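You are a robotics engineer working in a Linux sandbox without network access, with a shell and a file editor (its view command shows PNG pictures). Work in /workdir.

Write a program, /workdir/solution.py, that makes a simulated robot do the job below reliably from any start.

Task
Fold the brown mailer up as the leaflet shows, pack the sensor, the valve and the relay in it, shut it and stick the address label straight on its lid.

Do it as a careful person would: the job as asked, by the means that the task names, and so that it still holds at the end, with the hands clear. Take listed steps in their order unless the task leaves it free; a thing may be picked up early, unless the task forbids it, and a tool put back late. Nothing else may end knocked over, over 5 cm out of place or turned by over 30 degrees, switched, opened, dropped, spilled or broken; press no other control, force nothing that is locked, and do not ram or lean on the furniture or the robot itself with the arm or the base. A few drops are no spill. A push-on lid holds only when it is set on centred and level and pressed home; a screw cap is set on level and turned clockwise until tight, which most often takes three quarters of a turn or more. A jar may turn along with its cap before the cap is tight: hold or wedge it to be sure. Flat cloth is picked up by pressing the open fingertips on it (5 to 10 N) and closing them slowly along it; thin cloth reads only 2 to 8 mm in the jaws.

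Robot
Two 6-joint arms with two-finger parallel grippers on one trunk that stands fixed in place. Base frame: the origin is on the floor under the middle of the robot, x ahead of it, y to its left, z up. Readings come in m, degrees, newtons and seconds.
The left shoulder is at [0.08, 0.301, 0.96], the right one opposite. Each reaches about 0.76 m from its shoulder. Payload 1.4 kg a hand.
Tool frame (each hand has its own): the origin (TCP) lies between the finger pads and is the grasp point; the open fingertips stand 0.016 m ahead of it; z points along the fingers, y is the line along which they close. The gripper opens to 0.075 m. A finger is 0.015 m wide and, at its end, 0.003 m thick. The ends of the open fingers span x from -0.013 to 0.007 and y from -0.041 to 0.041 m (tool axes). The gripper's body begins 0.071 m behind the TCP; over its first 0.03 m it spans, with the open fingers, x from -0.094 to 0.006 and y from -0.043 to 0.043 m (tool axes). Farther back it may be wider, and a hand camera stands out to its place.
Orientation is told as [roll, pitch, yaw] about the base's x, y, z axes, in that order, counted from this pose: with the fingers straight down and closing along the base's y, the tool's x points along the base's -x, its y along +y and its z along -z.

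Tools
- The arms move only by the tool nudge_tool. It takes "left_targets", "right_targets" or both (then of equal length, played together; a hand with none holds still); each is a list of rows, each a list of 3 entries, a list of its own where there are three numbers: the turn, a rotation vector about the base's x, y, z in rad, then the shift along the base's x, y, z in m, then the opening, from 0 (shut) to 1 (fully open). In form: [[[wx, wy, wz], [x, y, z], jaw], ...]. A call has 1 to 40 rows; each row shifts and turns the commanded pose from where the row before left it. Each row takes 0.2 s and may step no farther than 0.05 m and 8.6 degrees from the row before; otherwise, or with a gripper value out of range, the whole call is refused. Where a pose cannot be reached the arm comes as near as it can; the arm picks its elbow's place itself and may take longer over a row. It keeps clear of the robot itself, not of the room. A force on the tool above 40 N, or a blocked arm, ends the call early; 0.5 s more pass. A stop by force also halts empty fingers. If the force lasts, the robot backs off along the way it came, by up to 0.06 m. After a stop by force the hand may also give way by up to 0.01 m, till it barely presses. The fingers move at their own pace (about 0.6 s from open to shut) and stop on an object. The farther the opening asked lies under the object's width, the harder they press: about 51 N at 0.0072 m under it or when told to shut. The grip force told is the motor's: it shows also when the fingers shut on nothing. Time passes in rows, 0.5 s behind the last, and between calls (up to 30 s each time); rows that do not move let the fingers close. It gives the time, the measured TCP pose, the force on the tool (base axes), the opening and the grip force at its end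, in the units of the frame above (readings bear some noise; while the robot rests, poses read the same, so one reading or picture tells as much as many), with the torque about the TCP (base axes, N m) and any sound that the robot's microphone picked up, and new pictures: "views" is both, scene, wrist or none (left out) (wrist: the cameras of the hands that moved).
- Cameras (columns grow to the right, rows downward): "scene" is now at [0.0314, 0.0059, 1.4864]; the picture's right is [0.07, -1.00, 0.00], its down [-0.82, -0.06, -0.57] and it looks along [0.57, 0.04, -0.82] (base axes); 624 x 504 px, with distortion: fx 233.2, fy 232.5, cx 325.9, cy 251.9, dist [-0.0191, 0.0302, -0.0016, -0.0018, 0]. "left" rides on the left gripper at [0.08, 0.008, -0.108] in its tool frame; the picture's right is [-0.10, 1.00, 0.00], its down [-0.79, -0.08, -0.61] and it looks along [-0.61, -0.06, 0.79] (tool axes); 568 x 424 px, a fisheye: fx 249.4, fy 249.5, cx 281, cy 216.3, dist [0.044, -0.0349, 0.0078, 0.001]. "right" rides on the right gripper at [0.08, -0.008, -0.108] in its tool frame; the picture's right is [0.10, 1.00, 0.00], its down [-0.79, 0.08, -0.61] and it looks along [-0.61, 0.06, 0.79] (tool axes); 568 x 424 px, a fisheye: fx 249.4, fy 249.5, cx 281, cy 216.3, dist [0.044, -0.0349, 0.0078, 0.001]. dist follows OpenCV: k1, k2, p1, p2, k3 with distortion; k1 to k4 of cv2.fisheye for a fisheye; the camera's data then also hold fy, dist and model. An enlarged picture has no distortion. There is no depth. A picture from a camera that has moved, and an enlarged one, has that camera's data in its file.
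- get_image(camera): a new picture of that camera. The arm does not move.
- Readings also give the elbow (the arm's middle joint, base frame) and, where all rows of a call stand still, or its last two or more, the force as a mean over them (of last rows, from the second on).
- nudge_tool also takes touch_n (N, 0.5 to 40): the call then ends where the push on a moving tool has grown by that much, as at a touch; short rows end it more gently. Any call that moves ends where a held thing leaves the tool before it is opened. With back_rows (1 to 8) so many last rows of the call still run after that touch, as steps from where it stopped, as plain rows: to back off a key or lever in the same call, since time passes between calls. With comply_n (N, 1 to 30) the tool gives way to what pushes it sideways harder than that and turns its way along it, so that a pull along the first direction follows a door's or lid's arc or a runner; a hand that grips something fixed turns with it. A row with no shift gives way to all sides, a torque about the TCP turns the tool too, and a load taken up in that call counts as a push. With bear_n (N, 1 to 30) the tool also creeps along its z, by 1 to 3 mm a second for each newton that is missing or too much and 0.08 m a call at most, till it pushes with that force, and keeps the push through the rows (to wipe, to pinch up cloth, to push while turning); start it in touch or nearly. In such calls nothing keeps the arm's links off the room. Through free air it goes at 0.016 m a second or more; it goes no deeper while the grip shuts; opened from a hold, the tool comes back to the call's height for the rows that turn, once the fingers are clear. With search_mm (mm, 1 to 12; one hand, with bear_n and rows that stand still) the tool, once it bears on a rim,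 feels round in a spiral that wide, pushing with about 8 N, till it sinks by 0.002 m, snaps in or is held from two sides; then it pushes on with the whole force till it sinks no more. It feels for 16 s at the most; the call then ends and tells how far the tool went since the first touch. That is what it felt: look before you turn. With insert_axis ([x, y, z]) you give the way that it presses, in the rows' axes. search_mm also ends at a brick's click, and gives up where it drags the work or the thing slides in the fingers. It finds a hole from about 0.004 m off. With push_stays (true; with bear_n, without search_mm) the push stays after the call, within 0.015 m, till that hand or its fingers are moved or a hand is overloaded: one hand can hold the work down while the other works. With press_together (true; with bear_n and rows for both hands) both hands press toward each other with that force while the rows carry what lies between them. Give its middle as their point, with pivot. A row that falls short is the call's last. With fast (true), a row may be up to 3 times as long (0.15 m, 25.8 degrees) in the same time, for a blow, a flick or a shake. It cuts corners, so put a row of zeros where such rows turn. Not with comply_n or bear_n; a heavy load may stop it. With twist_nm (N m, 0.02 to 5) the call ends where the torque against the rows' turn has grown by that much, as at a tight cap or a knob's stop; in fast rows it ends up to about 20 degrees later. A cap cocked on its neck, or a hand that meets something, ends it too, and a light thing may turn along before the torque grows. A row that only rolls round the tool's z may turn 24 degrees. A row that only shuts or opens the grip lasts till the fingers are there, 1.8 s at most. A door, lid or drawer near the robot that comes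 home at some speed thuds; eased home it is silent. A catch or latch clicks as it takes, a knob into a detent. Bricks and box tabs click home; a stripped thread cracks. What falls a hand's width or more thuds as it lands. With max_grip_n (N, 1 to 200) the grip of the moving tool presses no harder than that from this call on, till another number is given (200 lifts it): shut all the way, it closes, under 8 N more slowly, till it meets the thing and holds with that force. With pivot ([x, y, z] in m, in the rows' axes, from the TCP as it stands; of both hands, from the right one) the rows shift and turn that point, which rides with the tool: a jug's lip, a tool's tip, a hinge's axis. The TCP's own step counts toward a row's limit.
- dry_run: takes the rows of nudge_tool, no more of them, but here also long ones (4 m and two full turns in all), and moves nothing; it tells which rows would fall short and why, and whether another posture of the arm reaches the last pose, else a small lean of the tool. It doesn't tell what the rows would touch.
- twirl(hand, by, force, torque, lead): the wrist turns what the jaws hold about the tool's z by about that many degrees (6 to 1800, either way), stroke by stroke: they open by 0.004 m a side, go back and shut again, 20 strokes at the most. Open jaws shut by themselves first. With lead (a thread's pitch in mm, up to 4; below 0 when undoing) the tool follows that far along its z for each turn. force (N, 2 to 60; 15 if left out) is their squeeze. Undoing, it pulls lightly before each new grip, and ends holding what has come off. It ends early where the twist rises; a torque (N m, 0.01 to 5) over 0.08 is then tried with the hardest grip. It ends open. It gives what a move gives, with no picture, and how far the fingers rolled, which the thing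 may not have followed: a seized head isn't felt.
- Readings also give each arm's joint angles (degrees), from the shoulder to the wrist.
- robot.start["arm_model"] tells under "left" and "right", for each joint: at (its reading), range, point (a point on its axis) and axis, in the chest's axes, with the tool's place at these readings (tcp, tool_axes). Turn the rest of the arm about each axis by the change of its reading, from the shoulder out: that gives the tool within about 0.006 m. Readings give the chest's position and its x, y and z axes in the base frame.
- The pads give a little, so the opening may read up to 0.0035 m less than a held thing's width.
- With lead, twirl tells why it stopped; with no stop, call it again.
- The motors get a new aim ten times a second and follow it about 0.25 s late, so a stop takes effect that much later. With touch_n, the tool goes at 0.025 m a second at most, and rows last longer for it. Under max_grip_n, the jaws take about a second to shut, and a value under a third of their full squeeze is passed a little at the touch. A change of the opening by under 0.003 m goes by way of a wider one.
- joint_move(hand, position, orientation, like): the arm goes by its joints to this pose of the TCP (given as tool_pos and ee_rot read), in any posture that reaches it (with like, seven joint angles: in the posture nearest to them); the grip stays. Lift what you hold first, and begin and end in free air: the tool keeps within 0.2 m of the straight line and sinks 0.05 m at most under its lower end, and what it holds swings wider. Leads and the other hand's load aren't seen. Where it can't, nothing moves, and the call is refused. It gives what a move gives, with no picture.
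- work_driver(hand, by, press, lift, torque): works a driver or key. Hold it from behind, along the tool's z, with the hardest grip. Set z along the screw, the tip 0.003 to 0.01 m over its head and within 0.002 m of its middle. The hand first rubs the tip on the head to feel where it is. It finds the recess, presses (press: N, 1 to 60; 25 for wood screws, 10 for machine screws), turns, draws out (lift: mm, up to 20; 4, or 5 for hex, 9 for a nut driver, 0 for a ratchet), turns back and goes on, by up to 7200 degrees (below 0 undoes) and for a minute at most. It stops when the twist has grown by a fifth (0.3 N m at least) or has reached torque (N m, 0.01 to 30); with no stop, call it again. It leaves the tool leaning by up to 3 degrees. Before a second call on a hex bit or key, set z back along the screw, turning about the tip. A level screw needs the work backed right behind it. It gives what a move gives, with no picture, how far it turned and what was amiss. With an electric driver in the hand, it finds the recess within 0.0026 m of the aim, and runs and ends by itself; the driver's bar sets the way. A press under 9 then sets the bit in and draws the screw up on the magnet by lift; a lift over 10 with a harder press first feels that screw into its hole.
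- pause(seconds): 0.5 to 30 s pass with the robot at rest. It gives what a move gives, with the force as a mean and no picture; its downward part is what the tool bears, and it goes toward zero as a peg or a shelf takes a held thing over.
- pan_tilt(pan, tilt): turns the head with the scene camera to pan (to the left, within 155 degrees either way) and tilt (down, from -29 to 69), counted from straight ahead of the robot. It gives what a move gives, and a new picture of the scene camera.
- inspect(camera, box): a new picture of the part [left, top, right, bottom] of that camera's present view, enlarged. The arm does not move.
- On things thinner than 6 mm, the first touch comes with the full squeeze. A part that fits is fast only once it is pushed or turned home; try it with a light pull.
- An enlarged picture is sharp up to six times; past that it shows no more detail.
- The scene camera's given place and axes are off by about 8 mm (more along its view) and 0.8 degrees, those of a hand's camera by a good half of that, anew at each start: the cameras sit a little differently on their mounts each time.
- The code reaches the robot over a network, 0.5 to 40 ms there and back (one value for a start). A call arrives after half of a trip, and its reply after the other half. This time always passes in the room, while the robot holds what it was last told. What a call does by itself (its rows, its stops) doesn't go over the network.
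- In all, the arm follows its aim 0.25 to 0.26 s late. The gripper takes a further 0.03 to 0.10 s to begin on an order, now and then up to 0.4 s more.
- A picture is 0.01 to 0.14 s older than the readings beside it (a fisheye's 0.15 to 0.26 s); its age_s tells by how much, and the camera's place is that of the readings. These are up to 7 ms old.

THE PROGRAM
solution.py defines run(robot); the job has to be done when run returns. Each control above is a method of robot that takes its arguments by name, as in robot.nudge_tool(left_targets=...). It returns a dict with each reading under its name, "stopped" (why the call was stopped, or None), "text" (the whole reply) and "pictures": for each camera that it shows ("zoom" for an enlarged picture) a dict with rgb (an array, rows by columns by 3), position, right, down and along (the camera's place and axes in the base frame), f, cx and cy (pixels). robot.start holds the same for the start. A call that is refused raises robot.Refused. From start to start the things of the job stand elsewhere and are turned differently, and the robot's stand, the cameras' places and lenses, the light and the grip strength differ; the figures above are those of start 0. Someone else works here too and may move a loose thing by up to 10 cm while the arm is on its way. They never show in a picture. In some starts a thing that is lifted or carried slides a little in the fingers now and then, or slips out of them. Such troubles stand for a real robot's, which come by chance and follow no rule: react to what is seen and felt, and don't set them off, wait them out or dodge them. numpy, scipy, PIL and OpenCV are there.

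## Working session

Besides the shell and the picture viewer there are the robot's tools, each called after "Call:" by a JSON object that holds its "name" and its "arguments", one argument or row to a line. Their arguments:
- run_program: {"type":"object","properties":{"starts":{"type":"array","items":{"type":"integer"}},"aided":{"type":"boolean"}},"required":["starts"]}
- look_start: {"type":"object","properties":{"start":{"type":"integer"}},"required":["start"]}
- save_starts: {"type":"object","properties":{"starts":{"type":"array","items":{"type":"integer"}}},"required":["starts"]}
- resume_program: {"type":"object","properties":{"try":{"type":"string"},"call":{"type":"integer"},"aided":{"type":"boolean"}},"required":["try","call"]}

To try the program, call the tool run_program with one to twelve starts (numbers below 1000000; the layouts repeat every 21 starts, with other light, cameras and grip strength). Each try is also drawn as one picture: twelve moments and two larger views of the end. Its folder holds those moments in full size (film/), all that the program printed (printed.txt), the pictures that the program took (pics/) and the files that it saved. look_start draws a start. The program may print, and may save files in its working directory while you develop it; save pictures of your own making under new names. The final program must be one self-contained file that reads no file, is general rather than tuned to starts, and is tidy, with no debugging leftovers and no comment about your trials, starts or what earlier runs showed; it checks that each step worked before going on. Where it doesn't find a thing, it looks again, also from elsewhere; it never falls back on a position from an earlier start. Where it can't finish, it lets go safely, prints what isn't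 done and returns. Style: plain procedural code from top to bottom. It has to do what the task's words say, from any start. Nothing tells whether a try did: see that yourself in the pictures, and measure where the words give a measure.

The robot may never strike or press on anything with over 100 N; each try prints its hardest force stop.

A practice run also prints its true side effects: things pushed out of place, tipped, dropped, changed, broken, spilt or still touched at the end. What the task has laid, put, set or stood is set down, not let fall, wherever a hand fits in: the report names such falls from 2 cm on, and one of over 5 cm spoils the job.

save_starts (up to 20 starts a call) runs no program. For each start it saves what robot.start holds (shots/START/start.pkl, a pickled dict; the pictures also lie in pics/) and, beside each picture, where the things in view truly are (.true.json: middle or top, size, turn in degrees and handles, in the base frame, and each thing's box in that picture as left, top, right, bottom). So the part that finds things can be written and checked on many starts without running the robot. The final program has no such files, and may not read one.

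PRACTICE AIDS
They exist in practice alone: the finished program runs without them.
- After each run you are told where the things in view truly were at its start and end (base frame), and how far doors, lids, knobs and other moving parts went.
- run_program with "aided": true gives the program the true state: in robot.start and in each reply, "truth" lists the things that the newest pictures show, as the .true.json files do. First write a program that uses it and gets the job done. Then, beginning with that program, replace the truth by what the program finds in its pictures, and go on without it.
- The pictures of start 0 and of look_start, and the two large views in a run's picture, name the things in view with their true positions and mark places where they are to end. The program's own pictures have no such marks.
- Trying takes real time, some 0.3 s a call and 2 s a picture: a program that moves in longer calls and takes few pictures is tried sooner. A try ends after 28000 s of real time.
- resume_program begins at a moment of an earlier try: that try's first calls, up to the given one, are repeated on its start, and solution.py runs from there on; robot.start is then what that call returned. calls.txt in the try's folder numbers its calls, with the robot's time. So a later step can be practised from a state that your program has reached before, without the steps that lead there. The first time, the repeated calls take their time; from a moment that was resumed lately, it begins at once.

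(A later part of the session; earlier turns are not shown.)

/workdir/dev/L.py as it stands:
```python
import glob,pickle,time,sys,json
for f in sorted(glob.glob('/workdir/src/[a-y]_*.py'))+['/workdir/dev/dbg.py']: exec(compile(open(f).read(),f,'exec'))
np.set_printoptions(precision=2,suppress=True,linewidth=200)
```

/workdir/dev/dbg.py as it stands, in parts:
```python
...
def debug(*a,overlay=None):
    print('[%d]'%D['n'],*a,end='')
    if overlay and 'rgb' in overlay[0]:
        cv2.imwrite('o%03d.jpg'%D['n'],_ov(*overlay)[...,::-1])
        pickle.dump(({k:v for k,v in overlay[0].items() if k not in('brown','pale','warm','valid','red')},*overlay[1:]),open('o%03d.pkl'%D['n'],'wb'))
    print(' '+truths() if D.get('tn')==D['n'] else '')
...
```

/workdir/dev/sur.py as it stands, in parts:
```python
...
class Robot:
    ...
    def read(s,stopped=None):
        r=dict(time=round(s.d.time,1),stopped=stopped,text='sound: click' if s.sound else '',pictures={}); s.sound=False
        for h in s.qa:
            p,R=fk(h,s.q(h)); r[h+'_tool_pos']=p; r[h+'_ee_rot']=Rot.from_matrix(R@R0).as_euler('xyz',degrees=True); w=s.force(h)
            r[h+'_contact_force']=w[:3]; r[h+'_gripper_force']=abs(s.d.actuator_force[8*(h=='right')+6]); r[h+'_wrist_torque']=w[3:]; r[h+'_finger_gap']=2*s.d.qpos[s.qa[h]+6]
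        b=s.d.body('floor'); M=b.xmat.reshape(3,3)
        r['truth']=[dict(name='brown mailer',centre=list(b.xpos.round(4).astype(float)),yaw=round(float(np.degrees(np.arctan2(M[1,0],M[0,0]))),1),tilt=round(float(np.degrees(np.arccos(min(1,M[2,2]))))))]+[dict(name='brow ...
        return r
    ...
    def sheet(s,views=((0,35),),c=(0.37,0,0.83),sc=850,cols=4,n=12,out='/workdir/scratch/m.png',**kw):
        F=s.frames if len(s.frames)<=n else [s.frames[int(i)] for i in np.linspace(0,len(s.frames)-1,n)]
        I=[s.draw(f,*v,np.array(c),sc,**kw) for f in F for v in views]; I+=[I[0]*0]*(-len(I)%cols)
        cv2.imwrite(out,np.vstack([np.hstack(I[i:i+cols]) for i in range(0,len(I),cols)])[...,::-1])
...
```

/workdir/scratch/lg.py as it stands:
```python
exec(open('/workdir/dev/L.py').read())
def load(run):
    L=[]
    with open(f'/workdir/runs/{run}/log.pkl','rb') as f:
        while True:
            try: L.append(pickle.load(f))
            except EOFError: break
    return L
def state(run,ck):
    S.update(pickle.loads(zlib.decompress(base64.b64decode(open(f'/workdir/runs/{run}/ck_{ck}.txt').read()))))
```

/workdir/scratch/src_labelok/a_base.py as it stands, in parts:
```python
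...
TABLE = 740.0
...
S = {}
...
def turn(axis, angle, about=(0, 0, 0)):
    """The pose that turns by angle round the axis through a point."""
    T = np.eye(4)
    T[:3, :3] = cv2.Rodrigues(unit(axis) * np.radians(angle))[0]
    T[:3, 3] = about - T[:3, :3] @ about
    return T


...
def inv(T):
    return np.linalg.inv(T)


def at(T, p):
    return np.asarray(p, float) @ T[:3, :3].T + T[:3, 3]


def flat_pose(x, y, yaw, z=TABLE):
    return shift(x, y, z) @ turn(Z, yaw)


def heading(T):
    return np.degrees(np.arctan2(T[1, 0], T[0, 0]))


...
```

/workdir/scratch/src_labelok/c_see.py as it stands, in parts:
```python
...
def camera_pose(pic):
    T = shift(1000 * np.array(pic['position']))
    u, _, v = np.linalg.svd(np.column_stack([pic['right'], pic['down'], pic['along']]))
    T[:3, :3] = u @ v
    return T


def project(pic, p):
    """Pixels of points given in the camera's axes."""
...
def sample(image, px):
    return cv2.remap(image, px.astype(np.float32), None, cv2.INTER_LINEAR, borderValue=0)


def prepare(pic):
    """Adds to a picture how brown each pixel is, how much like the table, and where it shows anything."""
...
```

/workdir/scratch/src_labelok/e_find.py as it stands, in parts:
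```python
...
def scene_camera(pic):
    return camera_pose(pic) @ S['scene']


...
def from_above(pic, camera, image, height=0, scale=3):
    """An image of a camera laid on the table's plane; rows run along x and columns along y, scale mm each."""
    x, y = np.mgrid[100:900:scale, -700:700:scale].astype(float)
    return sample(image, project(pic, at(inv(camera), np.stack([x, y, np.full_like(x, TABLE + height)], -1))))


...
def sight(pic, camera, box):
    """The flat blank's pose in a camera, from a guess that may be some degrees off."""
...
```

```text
truly, at the start (base frame, m): brown mailer middle [0.338, -0.001, 0.741], turned -98.0 degrees; sensor middle [0.521, 0.182, 0.748], turned -88.0 degrees; brown mailer inside top [0.342, -0.001, 0.743], turned -98.0 degrees; valve middle [0.513, 0.368, 0.749], turned 58.0 degrees; relay middle [0.464, 0.457, 0.75], turned -83.0 degrees; address label middle [0.506, -0.354, 0.815], turned -60.0 degrees; brown mailer front wall middle [0.248, 0.012, 0.741], turned to 0.0 degrees (shut 90.0, open 0.0); brown mailer right front ear middle [0.233, -0.103, 0.741], turned to -0.0 degrees (shut 90.0, open 0.0); brown mailer right outer wall middle [0.321, -0.126, 0.741], turned to -0.0 degrees (shut 90.0, open 0.0); brown mailer left inner wall middle [0.366, 0.194, 0.741], turned to 0.0 degrees (shut 90.0, open 0.0); brown mailer right wall top middle [0.315, -0.161, 0.741], turned to 0.0 degrees (shut 90.0, open 0.0); brown mailer left wall top middle [0.361, 0.159, 0.741], turned to 0.0 degrees (shut 90.0, open 0.0); brown mailer left front ear middle [0.265, 0.127, 0.741], turned to -0.0 degrees (shut 90.0, open 0.0); brown mailer back wall middle [0.429, -0.014, 0.741], turned to -0.0 degrees (shut 90.0, open 0.0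); brown mailer right inner wall middle [0.31, -0.196, 0.741], turned to 0.0 degrees (shut 90.0, open 0.0); brown mailer left outer wall middle [0.356, 0.124, 0.741], turned to -0.0 degrees (shut 90.0, open 0.0)
truly, at the end (base frame, m): brown mailer middle [0.338, -0.001, 0.741], turned -98.0 degrees; sensor middle [0.521, 0.182, 0.748], turned -88.0 degrees; brown mailer inside top [0.342, -0.001, 0.743], turned -98.0 degrees; valve middle [0.513, 0.368, 0.749], turned 58.0 degrees; relay middle [0.464, 0.457, 0.75], turned -83.0 degrees; address label middle [0.506, -0.354, 0.815], turned -60.0 degrees; brown mailer right inner wall middle [0.31, -0.196, 0.741], turned to 0.0 degrees (shut 90.0, open 0.0); brown mailer right wall top middle [0.315, -0.161, 0.741], turned to 0.0 degrees (shut 90.0, open 0.0); brown mailer left inner wall middle [0.366, 0.194, 0.741], turned to 0.0 degrees (shut 90.0, open 0.0); label feeder middle [0.539, -0.335, 0.777], turned -60.0 degrees; brown mailer left front ear middle [0.265, 0.127, 0.741], turned to -0.0 degrees (shut 90.0, open 0.0); brown mailer left wall top middle [0.361, 0.159, 0.741], turned to 0.0 degrees (shut 90.0, open 0.0)
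truly, parts that move: brown mailer front wall turns from 90 (shut) to 0 (open) degrees: 0 at the start, 0 to 0 on the way, 0 at the end; brown mailer right front ear turns from 90 (shut) to 0 (open) degrees: -0 at the start, -0 to -0 on the way, -0 at the end; brown mailer right outer wall turns from 90 (shut) to 0 (open) degrees: -0 at the start, -0 to -0 on the way, -0 at the end; brown mailer left inner wall turns from 90 (shut) to 0 (open) degrees: 0 at the start, 0 to 0 on the way, 0 at the end; brown mailer right wall top turns from 90 (shut) to 0 (open) degrees: 0 at the start, 0 to 0 on the way, 0 at the end; brown mailer left wall top turns from 90 (shut) to 0 (open) degrees: 0 at the start, 0 to 0 on the way, 0 at the end; brown mailer left front ear turns from 90 (shut) to 0 (open) degrees: -0 at the start, -0 to -0 on the way, -0 at the end; brown mailer back wall turns from 90 (shut) to 0 (open) degrees: -0 at the start, -0 to -0 on the way, -0 at the end

start 8: the program ran to its end; ended at 7 s after 10 calls; force stops 0; side effects: none; picture: runs/057_start8/film.png
truly, at the start (base frame, m): brown mailer middle [0.453, -0.067, 0.741], turned -68.0 degrees; sensor middle [0.482, 0.248, 0.748], turned 136.0 degrees; brown mailer inside top [0.457, -0.065, 0.743], turned -68.0 degrees; valve middle [0.578, 0.277, 0.749], turned -152.0 degrees; relay middle [0.592, 0.194, 0.75], turned 34.0 degrees; address label middle [0.413, -0.461, 0.815], turned -59.0 degrees; brown mailer front wall middle [0.369, -0.101, 0.741], turned to 0.0 degrees (shut 90.0, open 0.0); brown mailer left front ear middle [0.326, 0.007, 0.741], turned to -0.0 degrees (shut 90.0, open 0.0); brown mailer right front ear middle [0.414, -0.208, 0.741], turned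 to -0.0 degrees (shut 90.0, open 0.0); brown mailer left outer wall middle [0.406, 0.05, 0.741], turned to -0.0 degrees (shut 90.0, open 0.0); brown mailer right outer wall middle [0.501, -0.183, 0.741], turned to -0.0 degrees (shut 90.0, open 0.0); brown mailer left wall top middle [0.392, 0.083, 0.741], turned to 0.0 degrees (shut 90.0, open 0.0); brown mailer right wall top middle [0.514, -0.217, 0.741], turned to 0.0 degrees (shut 90.0, open 0.0); brown mailer left inner wall middle [0.379, 0.116, 0.741], turned to 0.0 degrees (shut 90.0, open 0.0); brown mailer back wall middle [0.538, -0.032, 0.741], turned to -0.0 degrees (shut 90.0, open 0.0); brown mailer right inner wall middle [0.528, -0.249, 0.741], turned to 0.0 degrees (shut 90.0, open 0.0)
truly, at the end (base frame, m): brown mailer middle [0.453, -0.067, 0.741], turned -68.0 degrees; sensor middle [0.482, 0.248, 0.748], turned 136.0 degrees; brown mailer inside top [0.457, -0.065, 0.743], turned -68.0 degrees; valve middle [0.578, 0.277, 0.749], turned -152.0 degrees; relay middle [0.592, 0.194, 0.75], turned 34.0 degrees; address label middle [0.413, -0.461, 0.815], turned -59.0 degrees; label feeder middle [0.445, -0.442, 0.777], turned -59.0 degrees; brown mailer right front ear middle [0.414, -0.208, 0.741], turned to -0.0 degrees (shut 90.0, open 0.0)
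truly, parts that move: brown mailer front wall turns from 90 (shut) to 0 (open) degrees: 0 at the start, 0 to 0 on the way, 0 at the end; brown mailer left front ear turns from 90 (shut) to 0 (open) degrees: -0 at the start, -0 to -0 on the way, -0 at the end; brown mailer right front ear turns from 90 (shut) to 0 (open) degrees: -0 at the start, -0 to -0 on the way, -0 at the end; brown mailer left outer wall turns from 90 (shut) to 0 (open) degrees: -0 at the start, -0 to -0 on the way, -0 at the end; brown mailer right outer wall turns from 90 (shut) to 0 (open) degrees: -0 at the start, -0 to -0 on the way, -0 at the end; brown mailer left wall top turns from 90 (shut) to 0 (open) degrees: 0 at the start, 0 to 0 on the way, 0 at the end; brown mailer right wall top turns from 90 (shut) to 0 (open) degrees: 0 at the start, 0 to 0 on the way, 0 at the end; brown mailer left inner wall turns from 90 (shut) to 0 (open) degrees: 0 at the start, 0 to 0 on the way, 0 at the end

start 9: the program ran to its end; ended at 7 s after 10 calls; force stops 0; side effects: none; picture: runs/057_start9/film.png
truly, at the start (base frame, m): brown mailer middle [0.371, -0.023, 0.741], turned -95.0 degrees; sensor middle [0.407, 0.294, 0.748], turned -88.0 degrees; brown mailer inside top [0.375, -0.024, 0.743], turned -95.0 degrees; valve middle [0.479, 0.212, 0.749], turned -100.0 degrees; relay middle [0.33, 0.267, 0.75], turned 9.0 degrees; address label middle [0.569, -0.414, 0.815], turned -105.0 degrees; brown mailer right front ear middle [0.271, -0.131, 0.741], turned to -0.0 degrees (shut 90.0, open 0.0); brown mailer right outer wall middle [0.36, -0.149, 0.741], turned to -0.0 degrees (shut 90.0, open 0.0); brown mailer left inner wall middle [0.389, 0.173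, 0.741], turned to 0.0 degrees (shut 90.0, open 0.0); brown mailer right wall top middle [0.357, -0.185, 0.741], turned to 0.0 degrees (shut 90.0, open 0.0); brown mailer front wall middle [0.28, -0.015, 0.741], turned to 0.0 degrees (shut 90.0, open 0.0); brown mailer left wall top middle [0.386, 0.138, 0.741], turned to 0.0 degrees (shut 90.0, open 0.0); brown mailer right inner wall middle [0.353, -0.22, 0.741], turned to 0.0 degrees (shut 90.0, open 0.0); brown mailer right back ear middle [0.451, -0.147, 0.741], turned to 0.0 degrees (shut 90.0, open 0.0); brown mailer left outer wall middle [0.383, 0.102, 0.741], turned to -0.0 degrees (shut 90.0, open 0.0); brown mailer back wall middle [0.463, -0.032, 0.741], turned to -0.0 degrees (shut 90.0, open 0.0)
truly, at the end (base frame, m): brown mailer middle [0.371, -0.023, 0.741], turned -95.0 degrees; sensor middle [0.407, 0.294, 0.748], turned -88.0 degrees; brown mailer inside top [0.375, -0.024, 0.743], turned -95.0 degrees; valve middle [0.479, 0.212, 0.749], turned -100.0 degrees; relay middle [0.33, 0.267, 0.75], turned 9.0 degrees; address label middle [0.569, -0.414, 0.815], turned -105.0 degrees; brown mailer right inner wall middle [0.353, -0.22, 0.741], turned to 0.0 degrees (shut 90.0, open 0.0); brown mailer right wall top middle [0.357, -0.185, 0.741], turned to 0.0 degrees (shut 90.0, open 0.0); brown mailer right front ear middle [0.271, -0.131, 0.741], turned to -0.0 degrees (shut 90.0, open 0.0); brown mailer left inner wall middle [0.389, 0.173, 0.741], turned to 0.0 degrees (shut 90.0, open 0.0)
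truly, parts that move: brown mailer right front ear turns from 90 (shut) to 0 (open) degrees: -0 at the start, -0 to -0 on the way, -0 at the end; brown mailer right outer wall turns from 90 (shut) to 0 (open) degrees: -0 at the start, -0 to -0 on the way, -0 at the end; brown mailer left inner wall turns from 90 (shut) to 0 (open) degrees: 0 at the start, 0 to 0 on the way, 0 at the end; brown mailer right wall top turns from 90 (shut) to 0 (open) degrees: 0 at the start, 0 to 0 on the way, 0 at the end; brown mailer front wall turns from 90 (shut) to 0 (open) degrees: 0 at the start, 0 to 0 on the way, 0 at the end; brown mailer left wall top turns from 90 (shut) to 0 (open) degrees: 0 at the start, 0 to 0 on the way, 0 at the end; brown mailer right inner wall turns from 90 (shut) to 0 (open) degrees: 0 at the start, 0 to 0 on the way, 0 at the end; brown mailer right back ear turns from 90 (shut) to 0 (open) degrees: 0 at the start, 0 to 0 on the way, 0 at the end

start 10: the program ran to its end; ended at 8 s after 10 calls; force stops 0; side effects: none; picture: runs/057_start10/film.png
truly, at the start (base frame, m): brown mailer middle [0.495, 0.05, 0.741], turned 144.0 degrees; sensor middle [0.477, 0.463, 0.748], turned -39.0 degrees; brown mailer inside top [0.493, 0.046, 0.743], turned 144.0 degrees; valve middle [0.413, 0.331, 0.749], turned 20.0 degrees; relay middle [0.593, 0.321, 0.75], turned 124.0 degrees; address label middle [0.558, -0.38, 0.815], turned -82.0 degrees; brown mailer right lid wing middle [0.302, -0.036, 0.741], turned to -0.0 degrees (shut 90.0, open 0.0); brown mailer right back ear middle [0.348, 0.045, 0.741], turned to -0.0 degrees (shut 90.0, open 0.0); brown mailer lid middle [0.389, -0.098, 0.741], turned to -0.0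 degrees (shut 90.0, open 0.0); brown mailer tuck flap middle [0.338, -0.167, 0.741], turned to -0.0 degrees (shut 90.0, open 0.0); brown mailer back wall middle [0.441, -0.025, 0.741], turned to -0.0 degrees (shut 90.0, open 0.0); brown mailer right outer wall middle [0.393, 0.123, 0.741], turned to -0.0 degrees (shut 90.0, open 0.0); brown mailer right wall top middle [0.364, 0.144, 0.741], turned to -0.0 degrees (shut 90.0, open 0.0); brown mailer right inner wall middle [0.335, 0.165, 0.741], turned to -0.0 degrees (shut 90.0, open 0.0); brown mailer left lid wing middle [0.474, -0.16, 0.741], turned to 0.0 degrees (shut 90.0, open 0.0); brown mailer left back ear middle [0.536, -0.092, 0.741], turned to 0.0 degrees (shut 90.0, open 0.0)
truly, at the end (base frame, m): brown mailer middle [0.495, 0.05, 0.741], turned 144.0 degrees; sensor middle [0.477, 0.463, 0.748], turned -39.0 degrees; brown mailer inside top [0.493, 0.046, 0.743], turned 144.0 degrees; valve middle [0.413, 0.331, 0.749], turned 20.0 degrees; relay middle [0.593, 0.321, 0.75], turned 124.0 degrees; address label middle [0.558, -0.38, 0.815], turned -82.0 degrees; brown mailer tuck flap middle [0.338, -0.167, 0.741], turned to -0.0 degrees (shut 90.0, open 0.0); brown mailer right inner wall middle [0.335, 0.165, 0.741], turned to -0.0 degrees (shut 90.0, open 0.0)
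truly, parts that move: brown mailer right lid wing turns from 90 (shut) to 0 (open) degrees: -0 at the start, -0 to -0 on the way, -0 at the end; brown mailer right back ear turns from 90 (shut) to 0 (open) degrees: -0 at the start, -0 to -0 on the way, -0 at the end; brown mailer lid turns from 90 (shut) to 0 (open) degrees: -0 at the start, -0 to -0 on the way, -0 at the end; brown mailer tuck flap turns from 90 (shut) to 0 (open) degrees: -0 at the start, -0 to -0 on the way, -0 at the end; brown mailer back wall turns from 90 (shut) to 0 (open) degrees: -0 at the start, -0 to -0 on the way, -0 at the end; brown mailer right outer wall turns from 90 (shut) to 0 (open) degrees: -0 at the start, -0 to -0 on the way, -0 at the end; brown mailer right wall top turns from 90 (shut) to 0 (open) degrees: -0 at the start, -0 to -0 on the way, -0 at the end; brown mailer right inner wall turns from 90 (shut) to 0 (open) degrees: -0 at the start, -0 to -0 on the way, -0 at the end

start 11: the program ran to its end; ended at 7 s after 10 calls; force stops 0; side effects: none; picture: runs/057_start11/film.png
truly, at the start (base frame, m): brown mailer middle [0.368, -0.007, 0.741], turned -88.0 degrees; sensor middle [0.412, 0.376, 0.748], turned -161.0 degrees; brown mailer inside top [0.372, -0.007, 0.743], turned -88.0 degrees; valve middle [0.42, 0.253, 0.749], turned 160.0 degrees; relay middle [0.67, 0.129, 0.75], turned -123.0 degrees; address label middle [0.506, -0.389, 0.815], turned -113.0 degrees; brown mailer left inner wall middle [0.36, 0.19, 0.741], turned to 0.0 degrees (shut 90.0, open 0.0); brown mailer left wall top middle [0.361, 0.154, 0.741], turned to 0.0 degrees (shut 90.0, open 0.0); brown mailer left outer wall middle [0.363, 0.118, 0.741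], turned to -0.0 degrees (shut 90.0, open 0.0); brown mailer left front ear middle [0.273, 0.105, 0.741], turned to -0.0 degrees (shut 90.0, open 0.0); brown mailer left back ear middle [0.454, 0.113, 0.741], turned to 0.0 degrees (shut 90.0, open 0.0); brown mailer right front ear middle [0.283, -0.127, 0.741], turned to -0.0 degrees (shut 90.0, open 0.0); brown mailer front wall middle [0.277, -0.011, 0.741], turned to 0.0 degrees (shut 90.0, open 0.0); brown mailer right outer wall middle [0.374, -0.133, 0.741], turned to -0.0 degrees (shut 90.0, open 0.0); brown mailer right wall top middle [0.375, -0.169, 0.741], turned to 0.0 degrees (shut 90.0, open 0.0); brown mailer left lid wing middle [0.546, 0.106, 0.741], turned to 0.0 degrees (shut 90.0, open 0.0)
truly, at the end (base frame, m): brown mailer middle [0.368, -0.007, 0.741], turned -88.0 degrees; sensor middle [0.412, 0.376, 0.748], turned -161.0 degrees; brown mailer inside top [0.372, -0.007, 0.743], turned -88.0 degrees; valve middle [0.42, 0.253, 0.749], turned 160.0 degrees; relay middle [0.67, 0.129, 0.75], turned -123.0 degrees; address label middle [0.506, -0.389, 0.815], turned -113.0 degrees; brown mailer right inner wall middle [0.377, -0.204, 0.741], turned to 0.0 degrees (shut 90.0, open 0.0); label feeder middle [0.54, -0.405, 0.777], turned -113.0 degrees; brown mailer left inner wall middle [0.36, 0.19, 0.741], turned to 0.0 degrees (shut 90.0, open 0.0); brown mailer right wall top middle [0.375, -0.169, 0.741], turned to 0.0 degrees (shut 90.0, open 0.0); brown mailer right front ear middle [0.283, -0.127, 0.741], turned to -0.0 degrees (shut 90.0, open 0.0); brown mailer left wall top middle [0.361, 0.154, 0.741], turned to 0.0 degrees (shut 90.0, open 0.0)
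truly, parts that move: brown mailer left inner wall turns from 90 (shut) to 0 (open) degrees: 0 at the start, 0 to 0 on the way, 0 at the end; brown mailer left wall top turns from 90 (shut) to 0 (open) degrees: 0 at the start, 0 to 0 on the way, 0 at the end; brown mailer left outer wall turns from 90 (shut) to 0 (open) degrees: -0 at the start, -0 to -0 on the way, -0 at the end; brown mailer left front ear turns from 90 (shut) to 0 (open) degrees: -0 at the start, -0 to -0 on the way, -0 at the end; brown mailer left back ear turns from 90 (shut) to 0 (open) degrees: 0 at the start, 0 to 0 on the way, 0 at the end; brown mailer right front ear turns from 90 (shut) to 0 (open) degrees: -0 at the start, -0 to -0 on the way, -0 at the end; brown mailer front wall turns from 90 (shut) to 0 (open) degrees: 0 at the start, 0 to 0 on the way, 0 at the end; brown mailer right outer wall turns from 90 (shut) to 0 (open) degrees: -0 at the start, -0 to -0 on the way, -0 at the end
```

```bash
cd /workdir; ls -l --time-style=+%T runs/057_start{0,1,2,11}/log.pkl | awk '{print $6,$7}'; cat >> scratch/lg.py <<'E'
def pics(run):
    out=[]
    for n,r in load(run):
        for k,p in r.get('pictures',{}).items():
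            p=dict(p); p['rgb']=cv2.imdecode(p['rgb'],1); p['truth']={t['name']:t for t in r.get('truth') or []}; p['key']=k; out.append(p)
    return out
def bright(im,q=93): return np.clip(im*(225/np.percentile(im,q)),0,255).astype('u1')
E
python3 - <<'E'
exec(open('/workdir/scratch/lg.py').read())
I=[]
for n in (0,3,5,10):
    P=pics(f'057_start{n}'); print([(p['rgb'].shape,round(p['f'])) for p in P][:5]); I+=[bright(p['rgb']) for p in P[1:4]]
sheet(I,3,500)
E
```

```text
21:17:00 runs/057_start0/log.pkl
21:15:18 runs/057_start1/log.pkl
21:17:01 runs/057_start11/log.pkl
21:15:50 runs/057_start2/log.pkl
[((504, 624, 3), 233), ((503, 624, 3), 436), ((503, 624, 3), 797), ((503, 624, 3), 856), ((503, 624, 3), 1944)]
[((504, 624, 3), 321), ((503, 624, 3), 436), ((503, 624, 3), 800), ((503, 624, 3), 860), ((503, 624, 3), 2108)]
[((504, 624, 3), 237), ((503, 624, 3), 437), ((503, 624, 3), 796), ((503, 624, 3), 855), ((503, 624, 3), 1909)]
[((504, 624, 3), 250), ((503, 624, 3), 436), ((503, 624, 3), 798), ((503, 624, 3), 858), ((503, 624, 3), 2053)]
```

View /workdir/scratch/m.png

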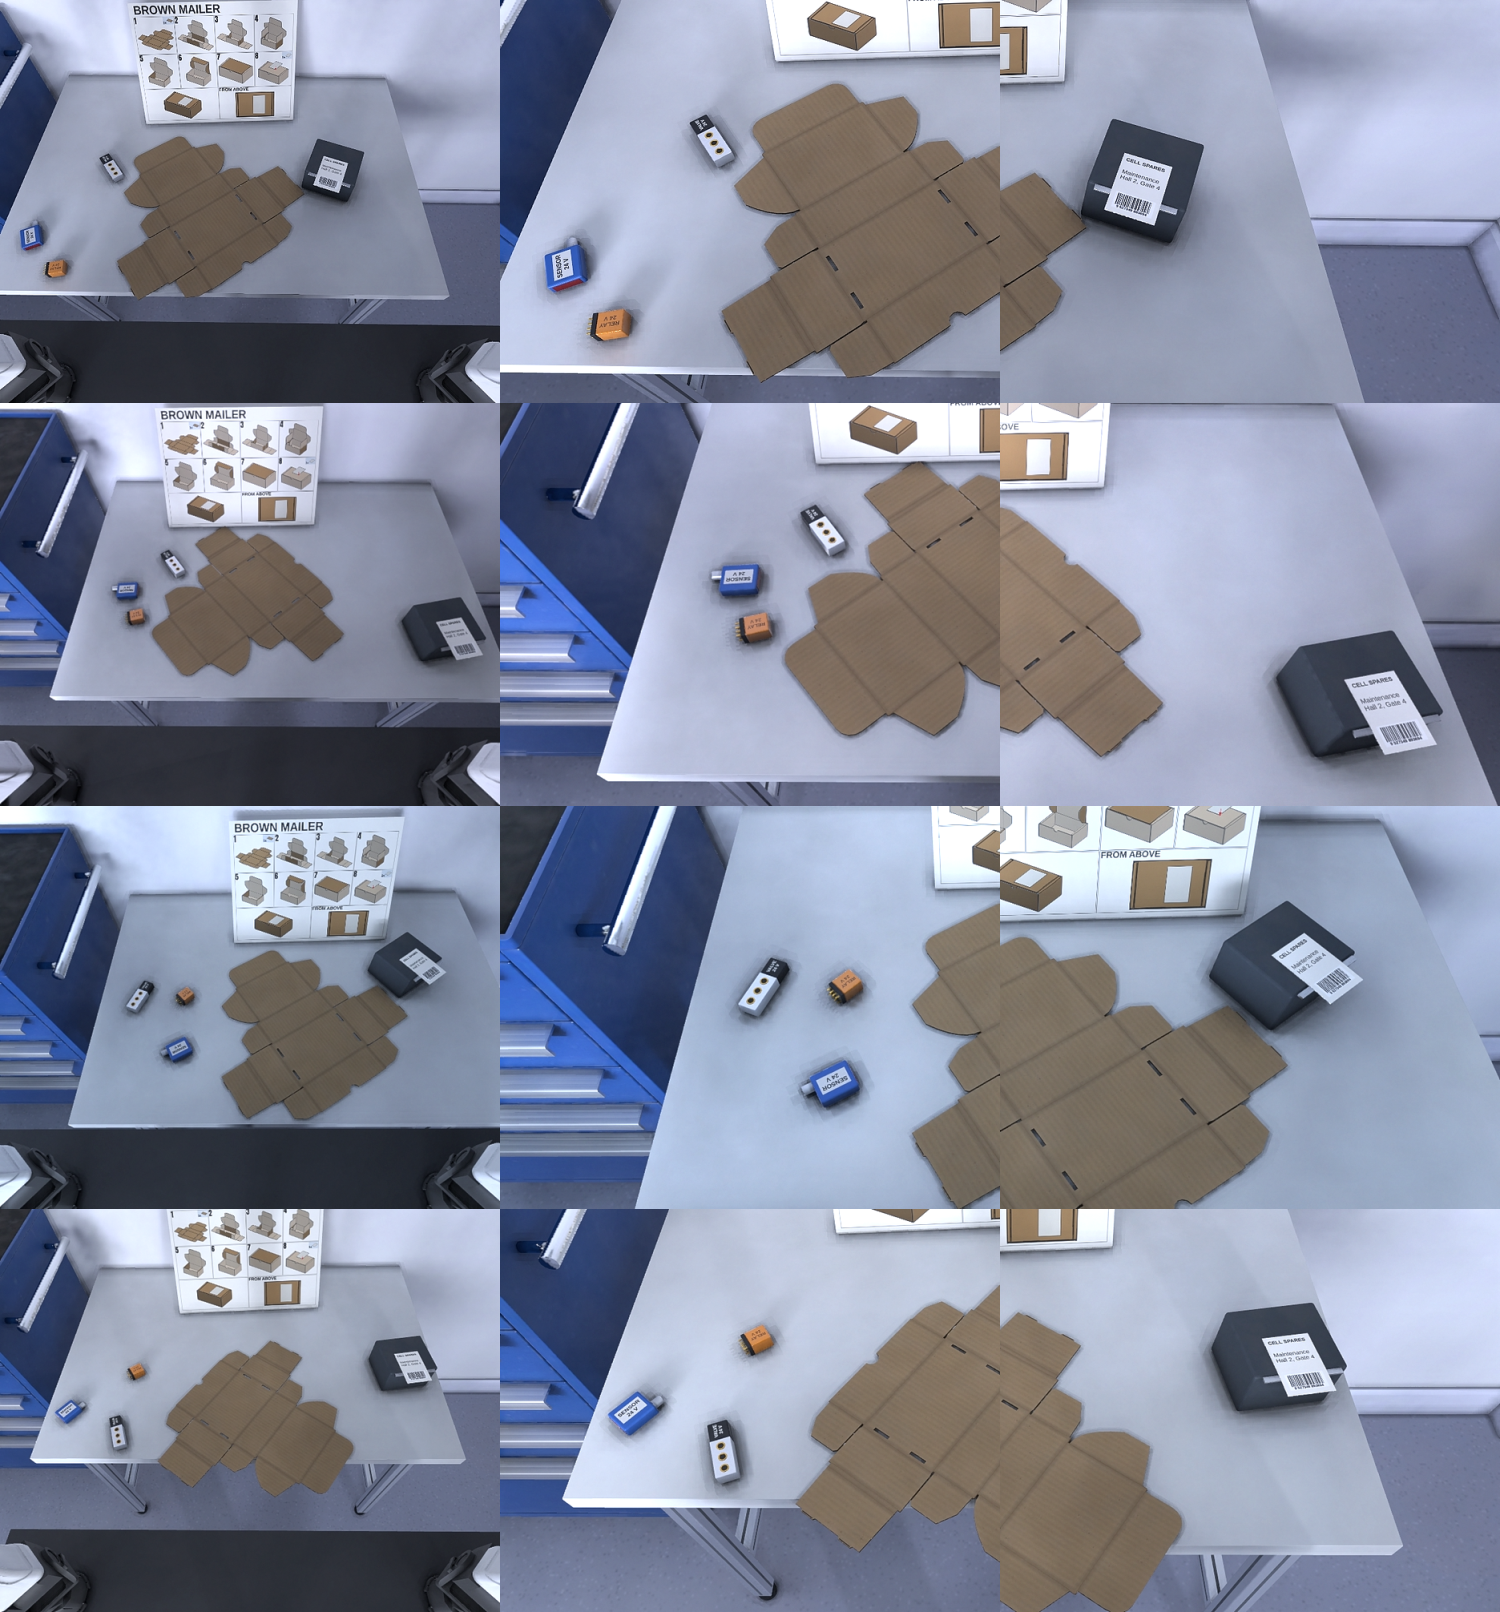

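```bash
cd /workdir; python3 - <<'E'
exec(open('/workdir/scratch/lg.py').read())
rows=[]
for k,h in (('sensor',17),('valve',18),('relay',21)):
    I=[]
    for n in (0,2,3,4,5,7,8,10):
        P=pics(f'057_start{n}'); T={**P[0]['truth']}; t=T[k]; p=P[4+['sensor','valve','relay'].index(k)]
        F=flat_pose(t['centre'][0]*1000,t['centre'][1]*1000,t['yaw'],740+h); y,x=np.mgrid[45:-45:-.65,-60:60:.65]
        I.append(bright(sample(p['rgb'],project(p,at(inv(camera_pose(p))@F,np.stack([x,y,0*x],-1))))))
    rows.append(np.hstack(I))
cv2.imwrite('/workdir/scratch/m.png',np.vstack(rows)[...,::-1])
E
```

```text
(no output)
```

View /workdir/scratch/m.png

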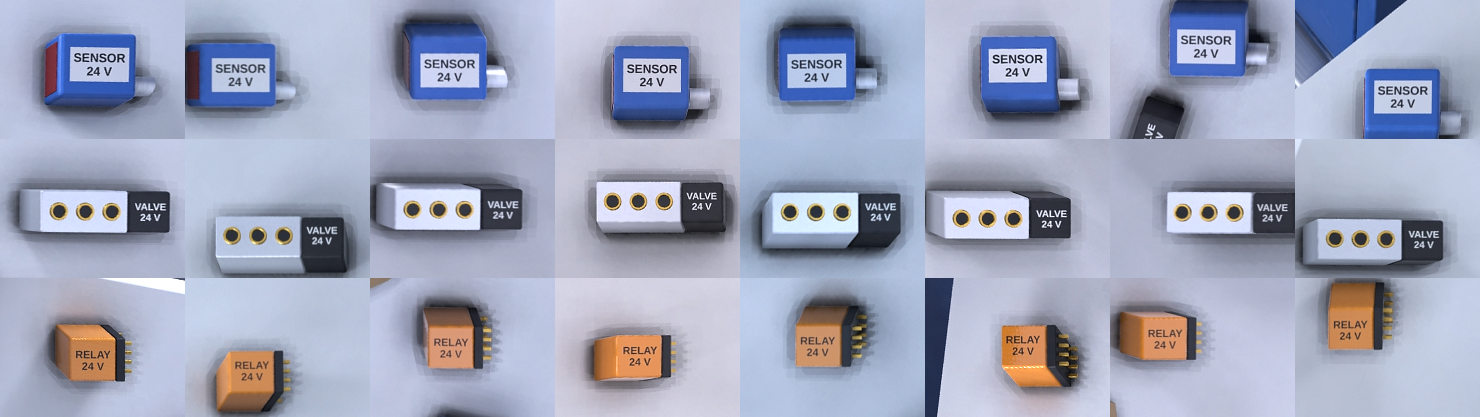

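```bash
cd /workdir; cat > src/g_parts.py <<'E'
# ---------------------------------------------------------------- finding the parts
# A part's own axes: the origin is on the table under the place to grip, x runs along it.

# The height of each part, its width, and its patches from above: colour, middle, length and width.
PARTS = {'valve': (18, 27, [('dark', 28, 28, 26), ('pale', -14, 56, 27)] + [('dark', x, 8, 8) for x in (-30, -14, 2)]),
         'relay': (21, 28, [('orange', -2.5, 30, 28), ('dark', 15, 5, 28)]),
         'sensor': (17, 42, [('blue', 0, 50, 42), ('pale', 0, 37, 22)])}


def colours(pic):
    """How blue, orange, dark and pale each pixel is, from 0 to 1, beside the table round it."""
    log = np.log(cv2.GaussianBlur(pic['rgb'].astype(np.float32), (0, 0), 0.6) + 6)
    grey = (abs(pic['warm']) < 0.1) & (pic['valid'] > 0)
    grey &= log[..., 1] > np.percentile(log[..., 1][grey], 70) - 0.35
    small = cv2.resize(np.dstack([log[..., 1] * grey, grey]).astype(np.float32), None, fx=0.125, fy=0.125, interpolation=cv2.INTER_AREA)
    total, share = np.moveaxis(cv2.resize(cv2.GaussianBlur(small, (0, 0), 4), grey.shape[::-1]), -1, 0)
    light = log[..., 1] - (total + 0.01 * np.median(log[..., 1][grey])) / (share + 0.01)
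    plain = np.interp(abs(pic['warm']), [0.25, 0.4], [1, 0]) * pic['valid']
    maps = dict(blue=np.interp(pic['warm'], [-0.6, -0.35], [1, 0]), orange=np.interp(pic['warm'], [0.8, 1], [0, 1]),
                dark=np.interp(light, [-0.85, -0.55], [1, 0]) * plain, pale=np.interp(light, [-0.02, 0.08], [0, 1]) * plain)
    return {k: m.astype(np.float32) for k, m in maps.items()}


def part_picture(name, yaw, foot):
    """The colours of a part as they show on the plane of its top, where its foot appears shifted; 1.5 mm a pixel."""
    patches = PARTS[name][2]
    picture = np.zeros((81, 81), np.uint8)
    for drop, shown in ((foot, [i for i, p in enumerate(patches) if p[3] > 25]), (0, range(len(patches)))):
        for i in shown:
            _, x, length, width = patches[i]
            top = at(turn(Z, yaw), [(x + a * length / 2, b * width / 2, 0) for a in (1, -1) for b in (1, -1)])[:, :2]
            hull = cv2.convexHull(((np.vstack([top, top + drop])[:, ::-1] / 1.5 + 40) * 8).astype(np.int32))
            cv2.fillConvexPoly(picture, hull, 0 if np.any(drop) and patches[i][0] == 'pale' else i + 1, shift=3)
    return {k: np.isin(picture, [i + 1 for i, p in enumerate(patches) if p[0] == k]).astype(np.float32) for k, *_ in patches}


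def see_part(name, pic, camera, near=None, within=160):
    """The pose of a part in a picture, or None."""
    height, _, patches = PARTS[name]
    maps = colours(pic)
    _, _, boxes, middles = cv2.connectedComponentsWithStats((from_above(pic, camera, maps[patches[0][0]], height) > 0.5).astype(np.uint8))
    found = [(0.6, None)]
    for (*_, area), (j, i) in zip(boxes, middles):
        place = np.array([100 + 3 * i, -700 + 3 * j, TABLE + height])
        if not 20 < area < 500 or near is not None and np.linalg.norm((place - near)[:2]) > within:
            continue
        x, y = np.mgrid[-105:106:1.5, -105:106:1.5]
        px = project(pic, at(inv(camera), place + np.stack([x, y, 0 * x], -1)))
        seen = {k: sample(m, px) for k, m in maps.items()}
        foot = (camera[:2, 3] - place[:2]) * height / (camera[2, 3] - TABLE)

        def fit(yaw):
            score = 0
            for k, shape in part_picture(name, yaw, foot).items():
                weight, rim = (0.15, 0) if k == 'pale' else (1, 5)
                shape = shape - 0.6 * (cv2.dilate(shape, np.ones((2 * rim + 1, 2 * rim + 1))) - shape)
                worth = np.sqrt(shape.clip(0).sum())
                score = score + np.dstack([cv2.matchTemplate(seen[k], shape, cv2.TM_CCORR) / worth, np.full((61, 61), worth)]) * weight
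            _, best, _, (j, i) = cv2.minMaxLoc(score[..., 0] / score[..., 1])
            return best, place[0] + 1.5 * (i - 30), place[1] + 1.5 * (j - 30), yaw

        rough = max(fit(yaw) for yaw in range(0, 360, 15))[3]
        best, x, y, yaw = max(fit(rough + d) for d in range(-9, 10, 3))
        debug('part', name, round(best, 2), round(x), round(y), yaw)
        found.append((best, flat_pose(x, y, yaw)))
    return max(found, key=lambda f: f[0])[1]
E
cat > scratch/tp.py <<'E'
exec(open('/workdir/scratch/lg.py').read())
def cal(P):
    p=prepare(P[1]); t=P[0]['truth']['brown mailer']; B=flat_pose(t['centre'][0]*1000,t['centre'][1]*1000,t['yaw'])
    S['scene']=np.eye(4); T=sight(p,camera_pose(p),B); S['box']=B; S['folds']={}
    if T is not None: S['scene']=inv(camera_pose(p))@B@inv(T)
    return T is not None
E
python3 - <<'E'
exec(open('/workdir/scratch/tp.py').read())
I=[]
for n in range(12):
    P=pics(f'057_start{n}'); ok=cal(P); p=prepare(P[2]); out=[]; t0=time.time()
    for k in PARTS:
        log=[]; debug=lambda *a: log.append(a[2])
        F=see_part(k,p,scene_camera(p)); t=P[0]['truth'][k]; T=flat_pose(t['centre'][0]*1000,t['centre'][1]*1000,t['yaw'])
        out.append('%s %s %s'%(k,F is not None and np.r_[(inv(T)@F)[:2,3],heading(inv(T)@F)].round(0),sorted(log)[::-1][:3]))
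    print(n,ok,*out,round(time.time()-t0,1))
    if n in(0,2,5,8):
        m=colours(p); I.append((np.dstack([m['orange']+m['dark']*.6+m['pale']*.0,m['orange']*.5+m['pale']*.6,m['blue']]).clip(0,1)*255).astype('u1'))
sheet(I,2,560)
E
```

```text
0 True valve False [0.57, 0.54, 0.3] relay False [0.53] sensor False [0.59] 0.7
1 True valve [3. 1. 2.] [0.65, 0.36, 0.27] relay False [0.44] sensor [  -5.    0. -178.] [0.66, 0.28, 0.27] 0.9
2 True valve [ 1. -3. -1.] [0.65, 0.32, 0.22] relay False [0.5] sensor False [0.57] 0.5
3 True valve False [0.51, 0.38, 0.34] relay False [] sensor [  -7.    3. -178.] [0.64, 0.38, 0.36] 1.0
4 True valve [ 1.  2. -2.] [0.67, 0.36, 0.16] relay False [0.57] sensor [-3.  0. -3.] [0.71] 0.5
5 True valve [ 1.  1. -2.] [0.63, 0.43, 0.25] relay False [] sensor [  -8.   -0. -179.] [0.72] 0.5
6 True valve [1. 3. 3.] [0.64, 0.54, 0.36] relay False [0.37] sensor [  -8.    3. -179.] [0.66, 0.39, 0.27] 0.6
7 True valve [-3.  1. -1.] [0.61, 0.37, 0.3] relay False [0.56] sensor [-6.  1.  1.] [0.68, 0.53, 0.24] 0.7
8 True valve [ 1.  3. -1.] [0.63, 0.44, 0.43] relay False [0.38] sensor [ -8.  -1. 176.] [0.66] 0.7
9 True valve [-0. -2. -2.] [0.65, 0.43, 0.36] relay False [] sensor [-8. -2.  4.] [0.62, 0.32] 0.6
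10 True valve False [0.58, 0.3, 0.23] relay [-2. -0. -4.] [0.64] sensor [-7.  2. -0.] [0.73, 0.57, 0.34] 0.8
11 True valve [-1.  1.  2.] [0.65, 0.41, 0.24] relay False [0.48] sensor [-9.  2. -1.] [0.64] 0.5
```

View /workdir/scratch/m.png

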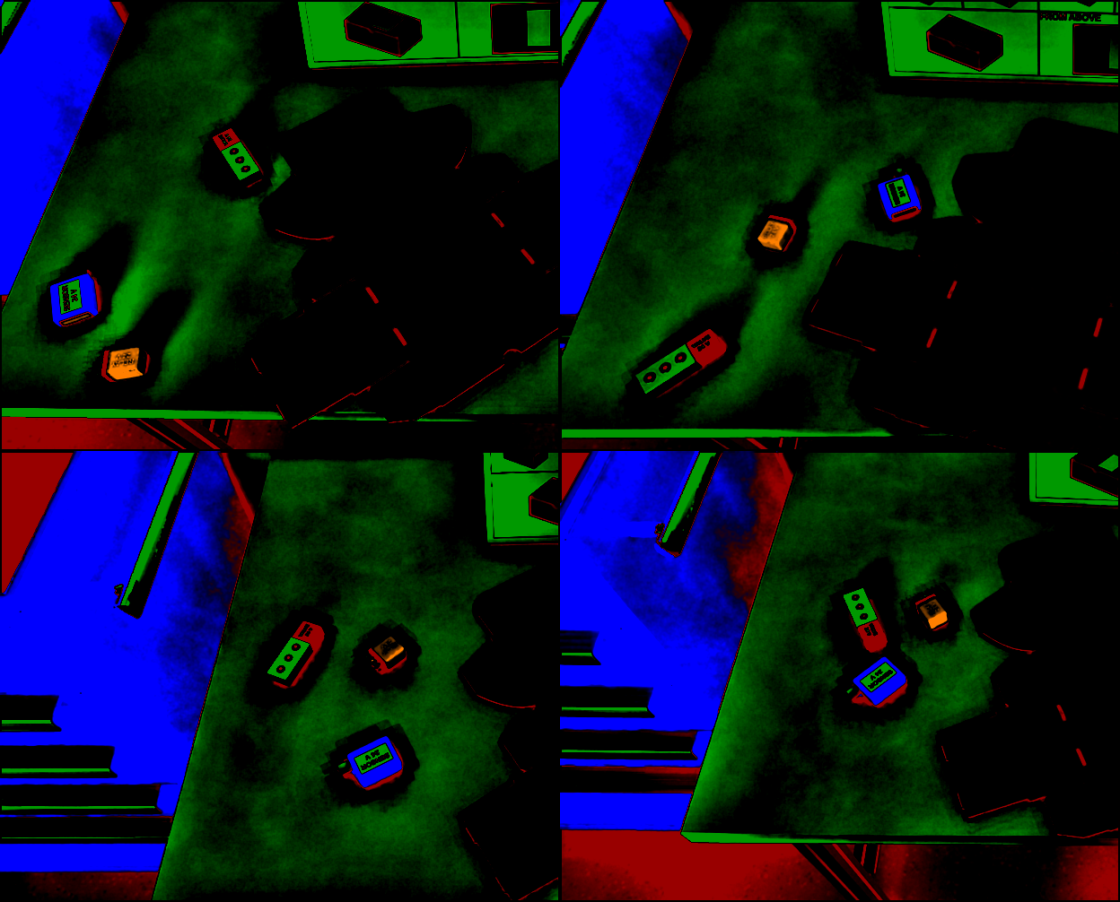

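```bash
cd /workdir; python3 - <<'E'
exec(open('/workdir/scratch/tp.py').read()); np.set_printoptions(precision=2)
for n in range(12):
    P=pics(f'057_start{n}'); ok=cal(P); p=prepare(P[2]); out=[]
    log=np.log(cv2.GaussianBlur(p['rgb'].astype('f4'),(0,0),.6)+6); g=abs(p['warm'])<.1; tab=np.median(log[g&(log[...,1]>np.percentile(log[...,1][g],50))],0)
    def st(k,x0,x1,w,h):
        t=P[0]['truth'][k]; T=flat_pose(t['centre'][0]*1000,t['centre'][1]*1000,t['yaw'],740+h); y,x=np.mgrid[-w:w,x0:x1]
        v=np.median(sample(log,project(p,at(inv(scene_camera(p))@T,np.stack([x,y,0*x],-1)))).reshape(-1,3),0)-tab
        return np.array([v[0]-v[2],v[0]-v[1],v[1]])
    print(n,'relay',st('relay',-17,5,10,21),'card',st('brown mailer',-80,0,40,3),'black',st('valve',18,38,10,18),'white',st('valve',-38,10,10,18),'blue',st('sensor',-28,14,1,17)*0+0 if 0 else '',np.exp(tab).round())
E
```

```text
0 relay [ 0.95  0.41 -0.38] card [ 0.42  0.17 -0.61] black [-0.1  -0.03 -1.13] white [0.04 0.   0.06] blue  [156. 163. 183.]
1 relay [ 0.87  0.39 -0.32] card [ 0.43  0.17 -0.56] black [-0.1  -0.04 -1.08] white [ 0.02  0.   -0.01] blue  [159. 173. 200.]
2 relay [ 0.92  0.42 -0.4 ] card [ 0.42  0.17 -0.62] black [-0.05 -0.02 -0.98] white [0.01 0.   0.01] blue  [145. 154. 171.]
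3 relay [ 0.69  0.35 -0.34] card [ 0.16  0.04 -5.05] black [-0.04 -0.01 -0.79] white [0.04 0.02 0.17] blue  [150. 156. 176.]
4 relay [ 0.93  0.4  -0.33] card [ 0.08  0.   -5.1 ] black [-0.05 -0.   -1.19] white [-0.   -0.    0.09] blue  [163. 164. 178.]
5 relay [ 0.8   0.38 -0.32] card [ 0.22  0.09 -4.98] black [-0.08 -0.03 -1.01] white [0.02 0.   0.12] blue  [134. 146. 167.]
6 relay [ 0.86  0.37 -0.33] card [ 0.16  0.04 -4.81] black [-0.05 -0.02 -0.9 ] white [0.02 0.01 0.11] blue  [118. 123. 137.]
7 relay [ 1.03  0.47 -0.48] card [ 0.44  0.18 -0.59] black [-0.06 -0.02 -1.13] white [0.03 0.   0.04] blue  [138. 141. 155.]
8 relay [ 0.82  0.38 -0.34] card [ 0.43  0.17 -0.64] black [-0.04 -0.01 -0.95] white [0.03 0.01 0.14] blue  [150. 154. 173.]
9 relay [ 0.73  0.36 -0.33] card [ 0.42  0.17 -0.52] black [-0.04 -0.   -0.94] white [0.02 0.   0.16] blue  [175. 181. 205.]
10 relay [ 0.92  0.41 -0.37] card [ 0.43  0.17 -0.54] black [-0.07 -0.02 -1.06] white [ 0.01 -0.    0.03] blue  [161. 168. 185.]
11 relay [ 0.9   0.4  -0.34] card [ 0.42  0.17 -0.52] black [-0.07 -0.02 -0.95] white [ 0.02 -0.    0.14] blue  [137. 143. 165.]
```

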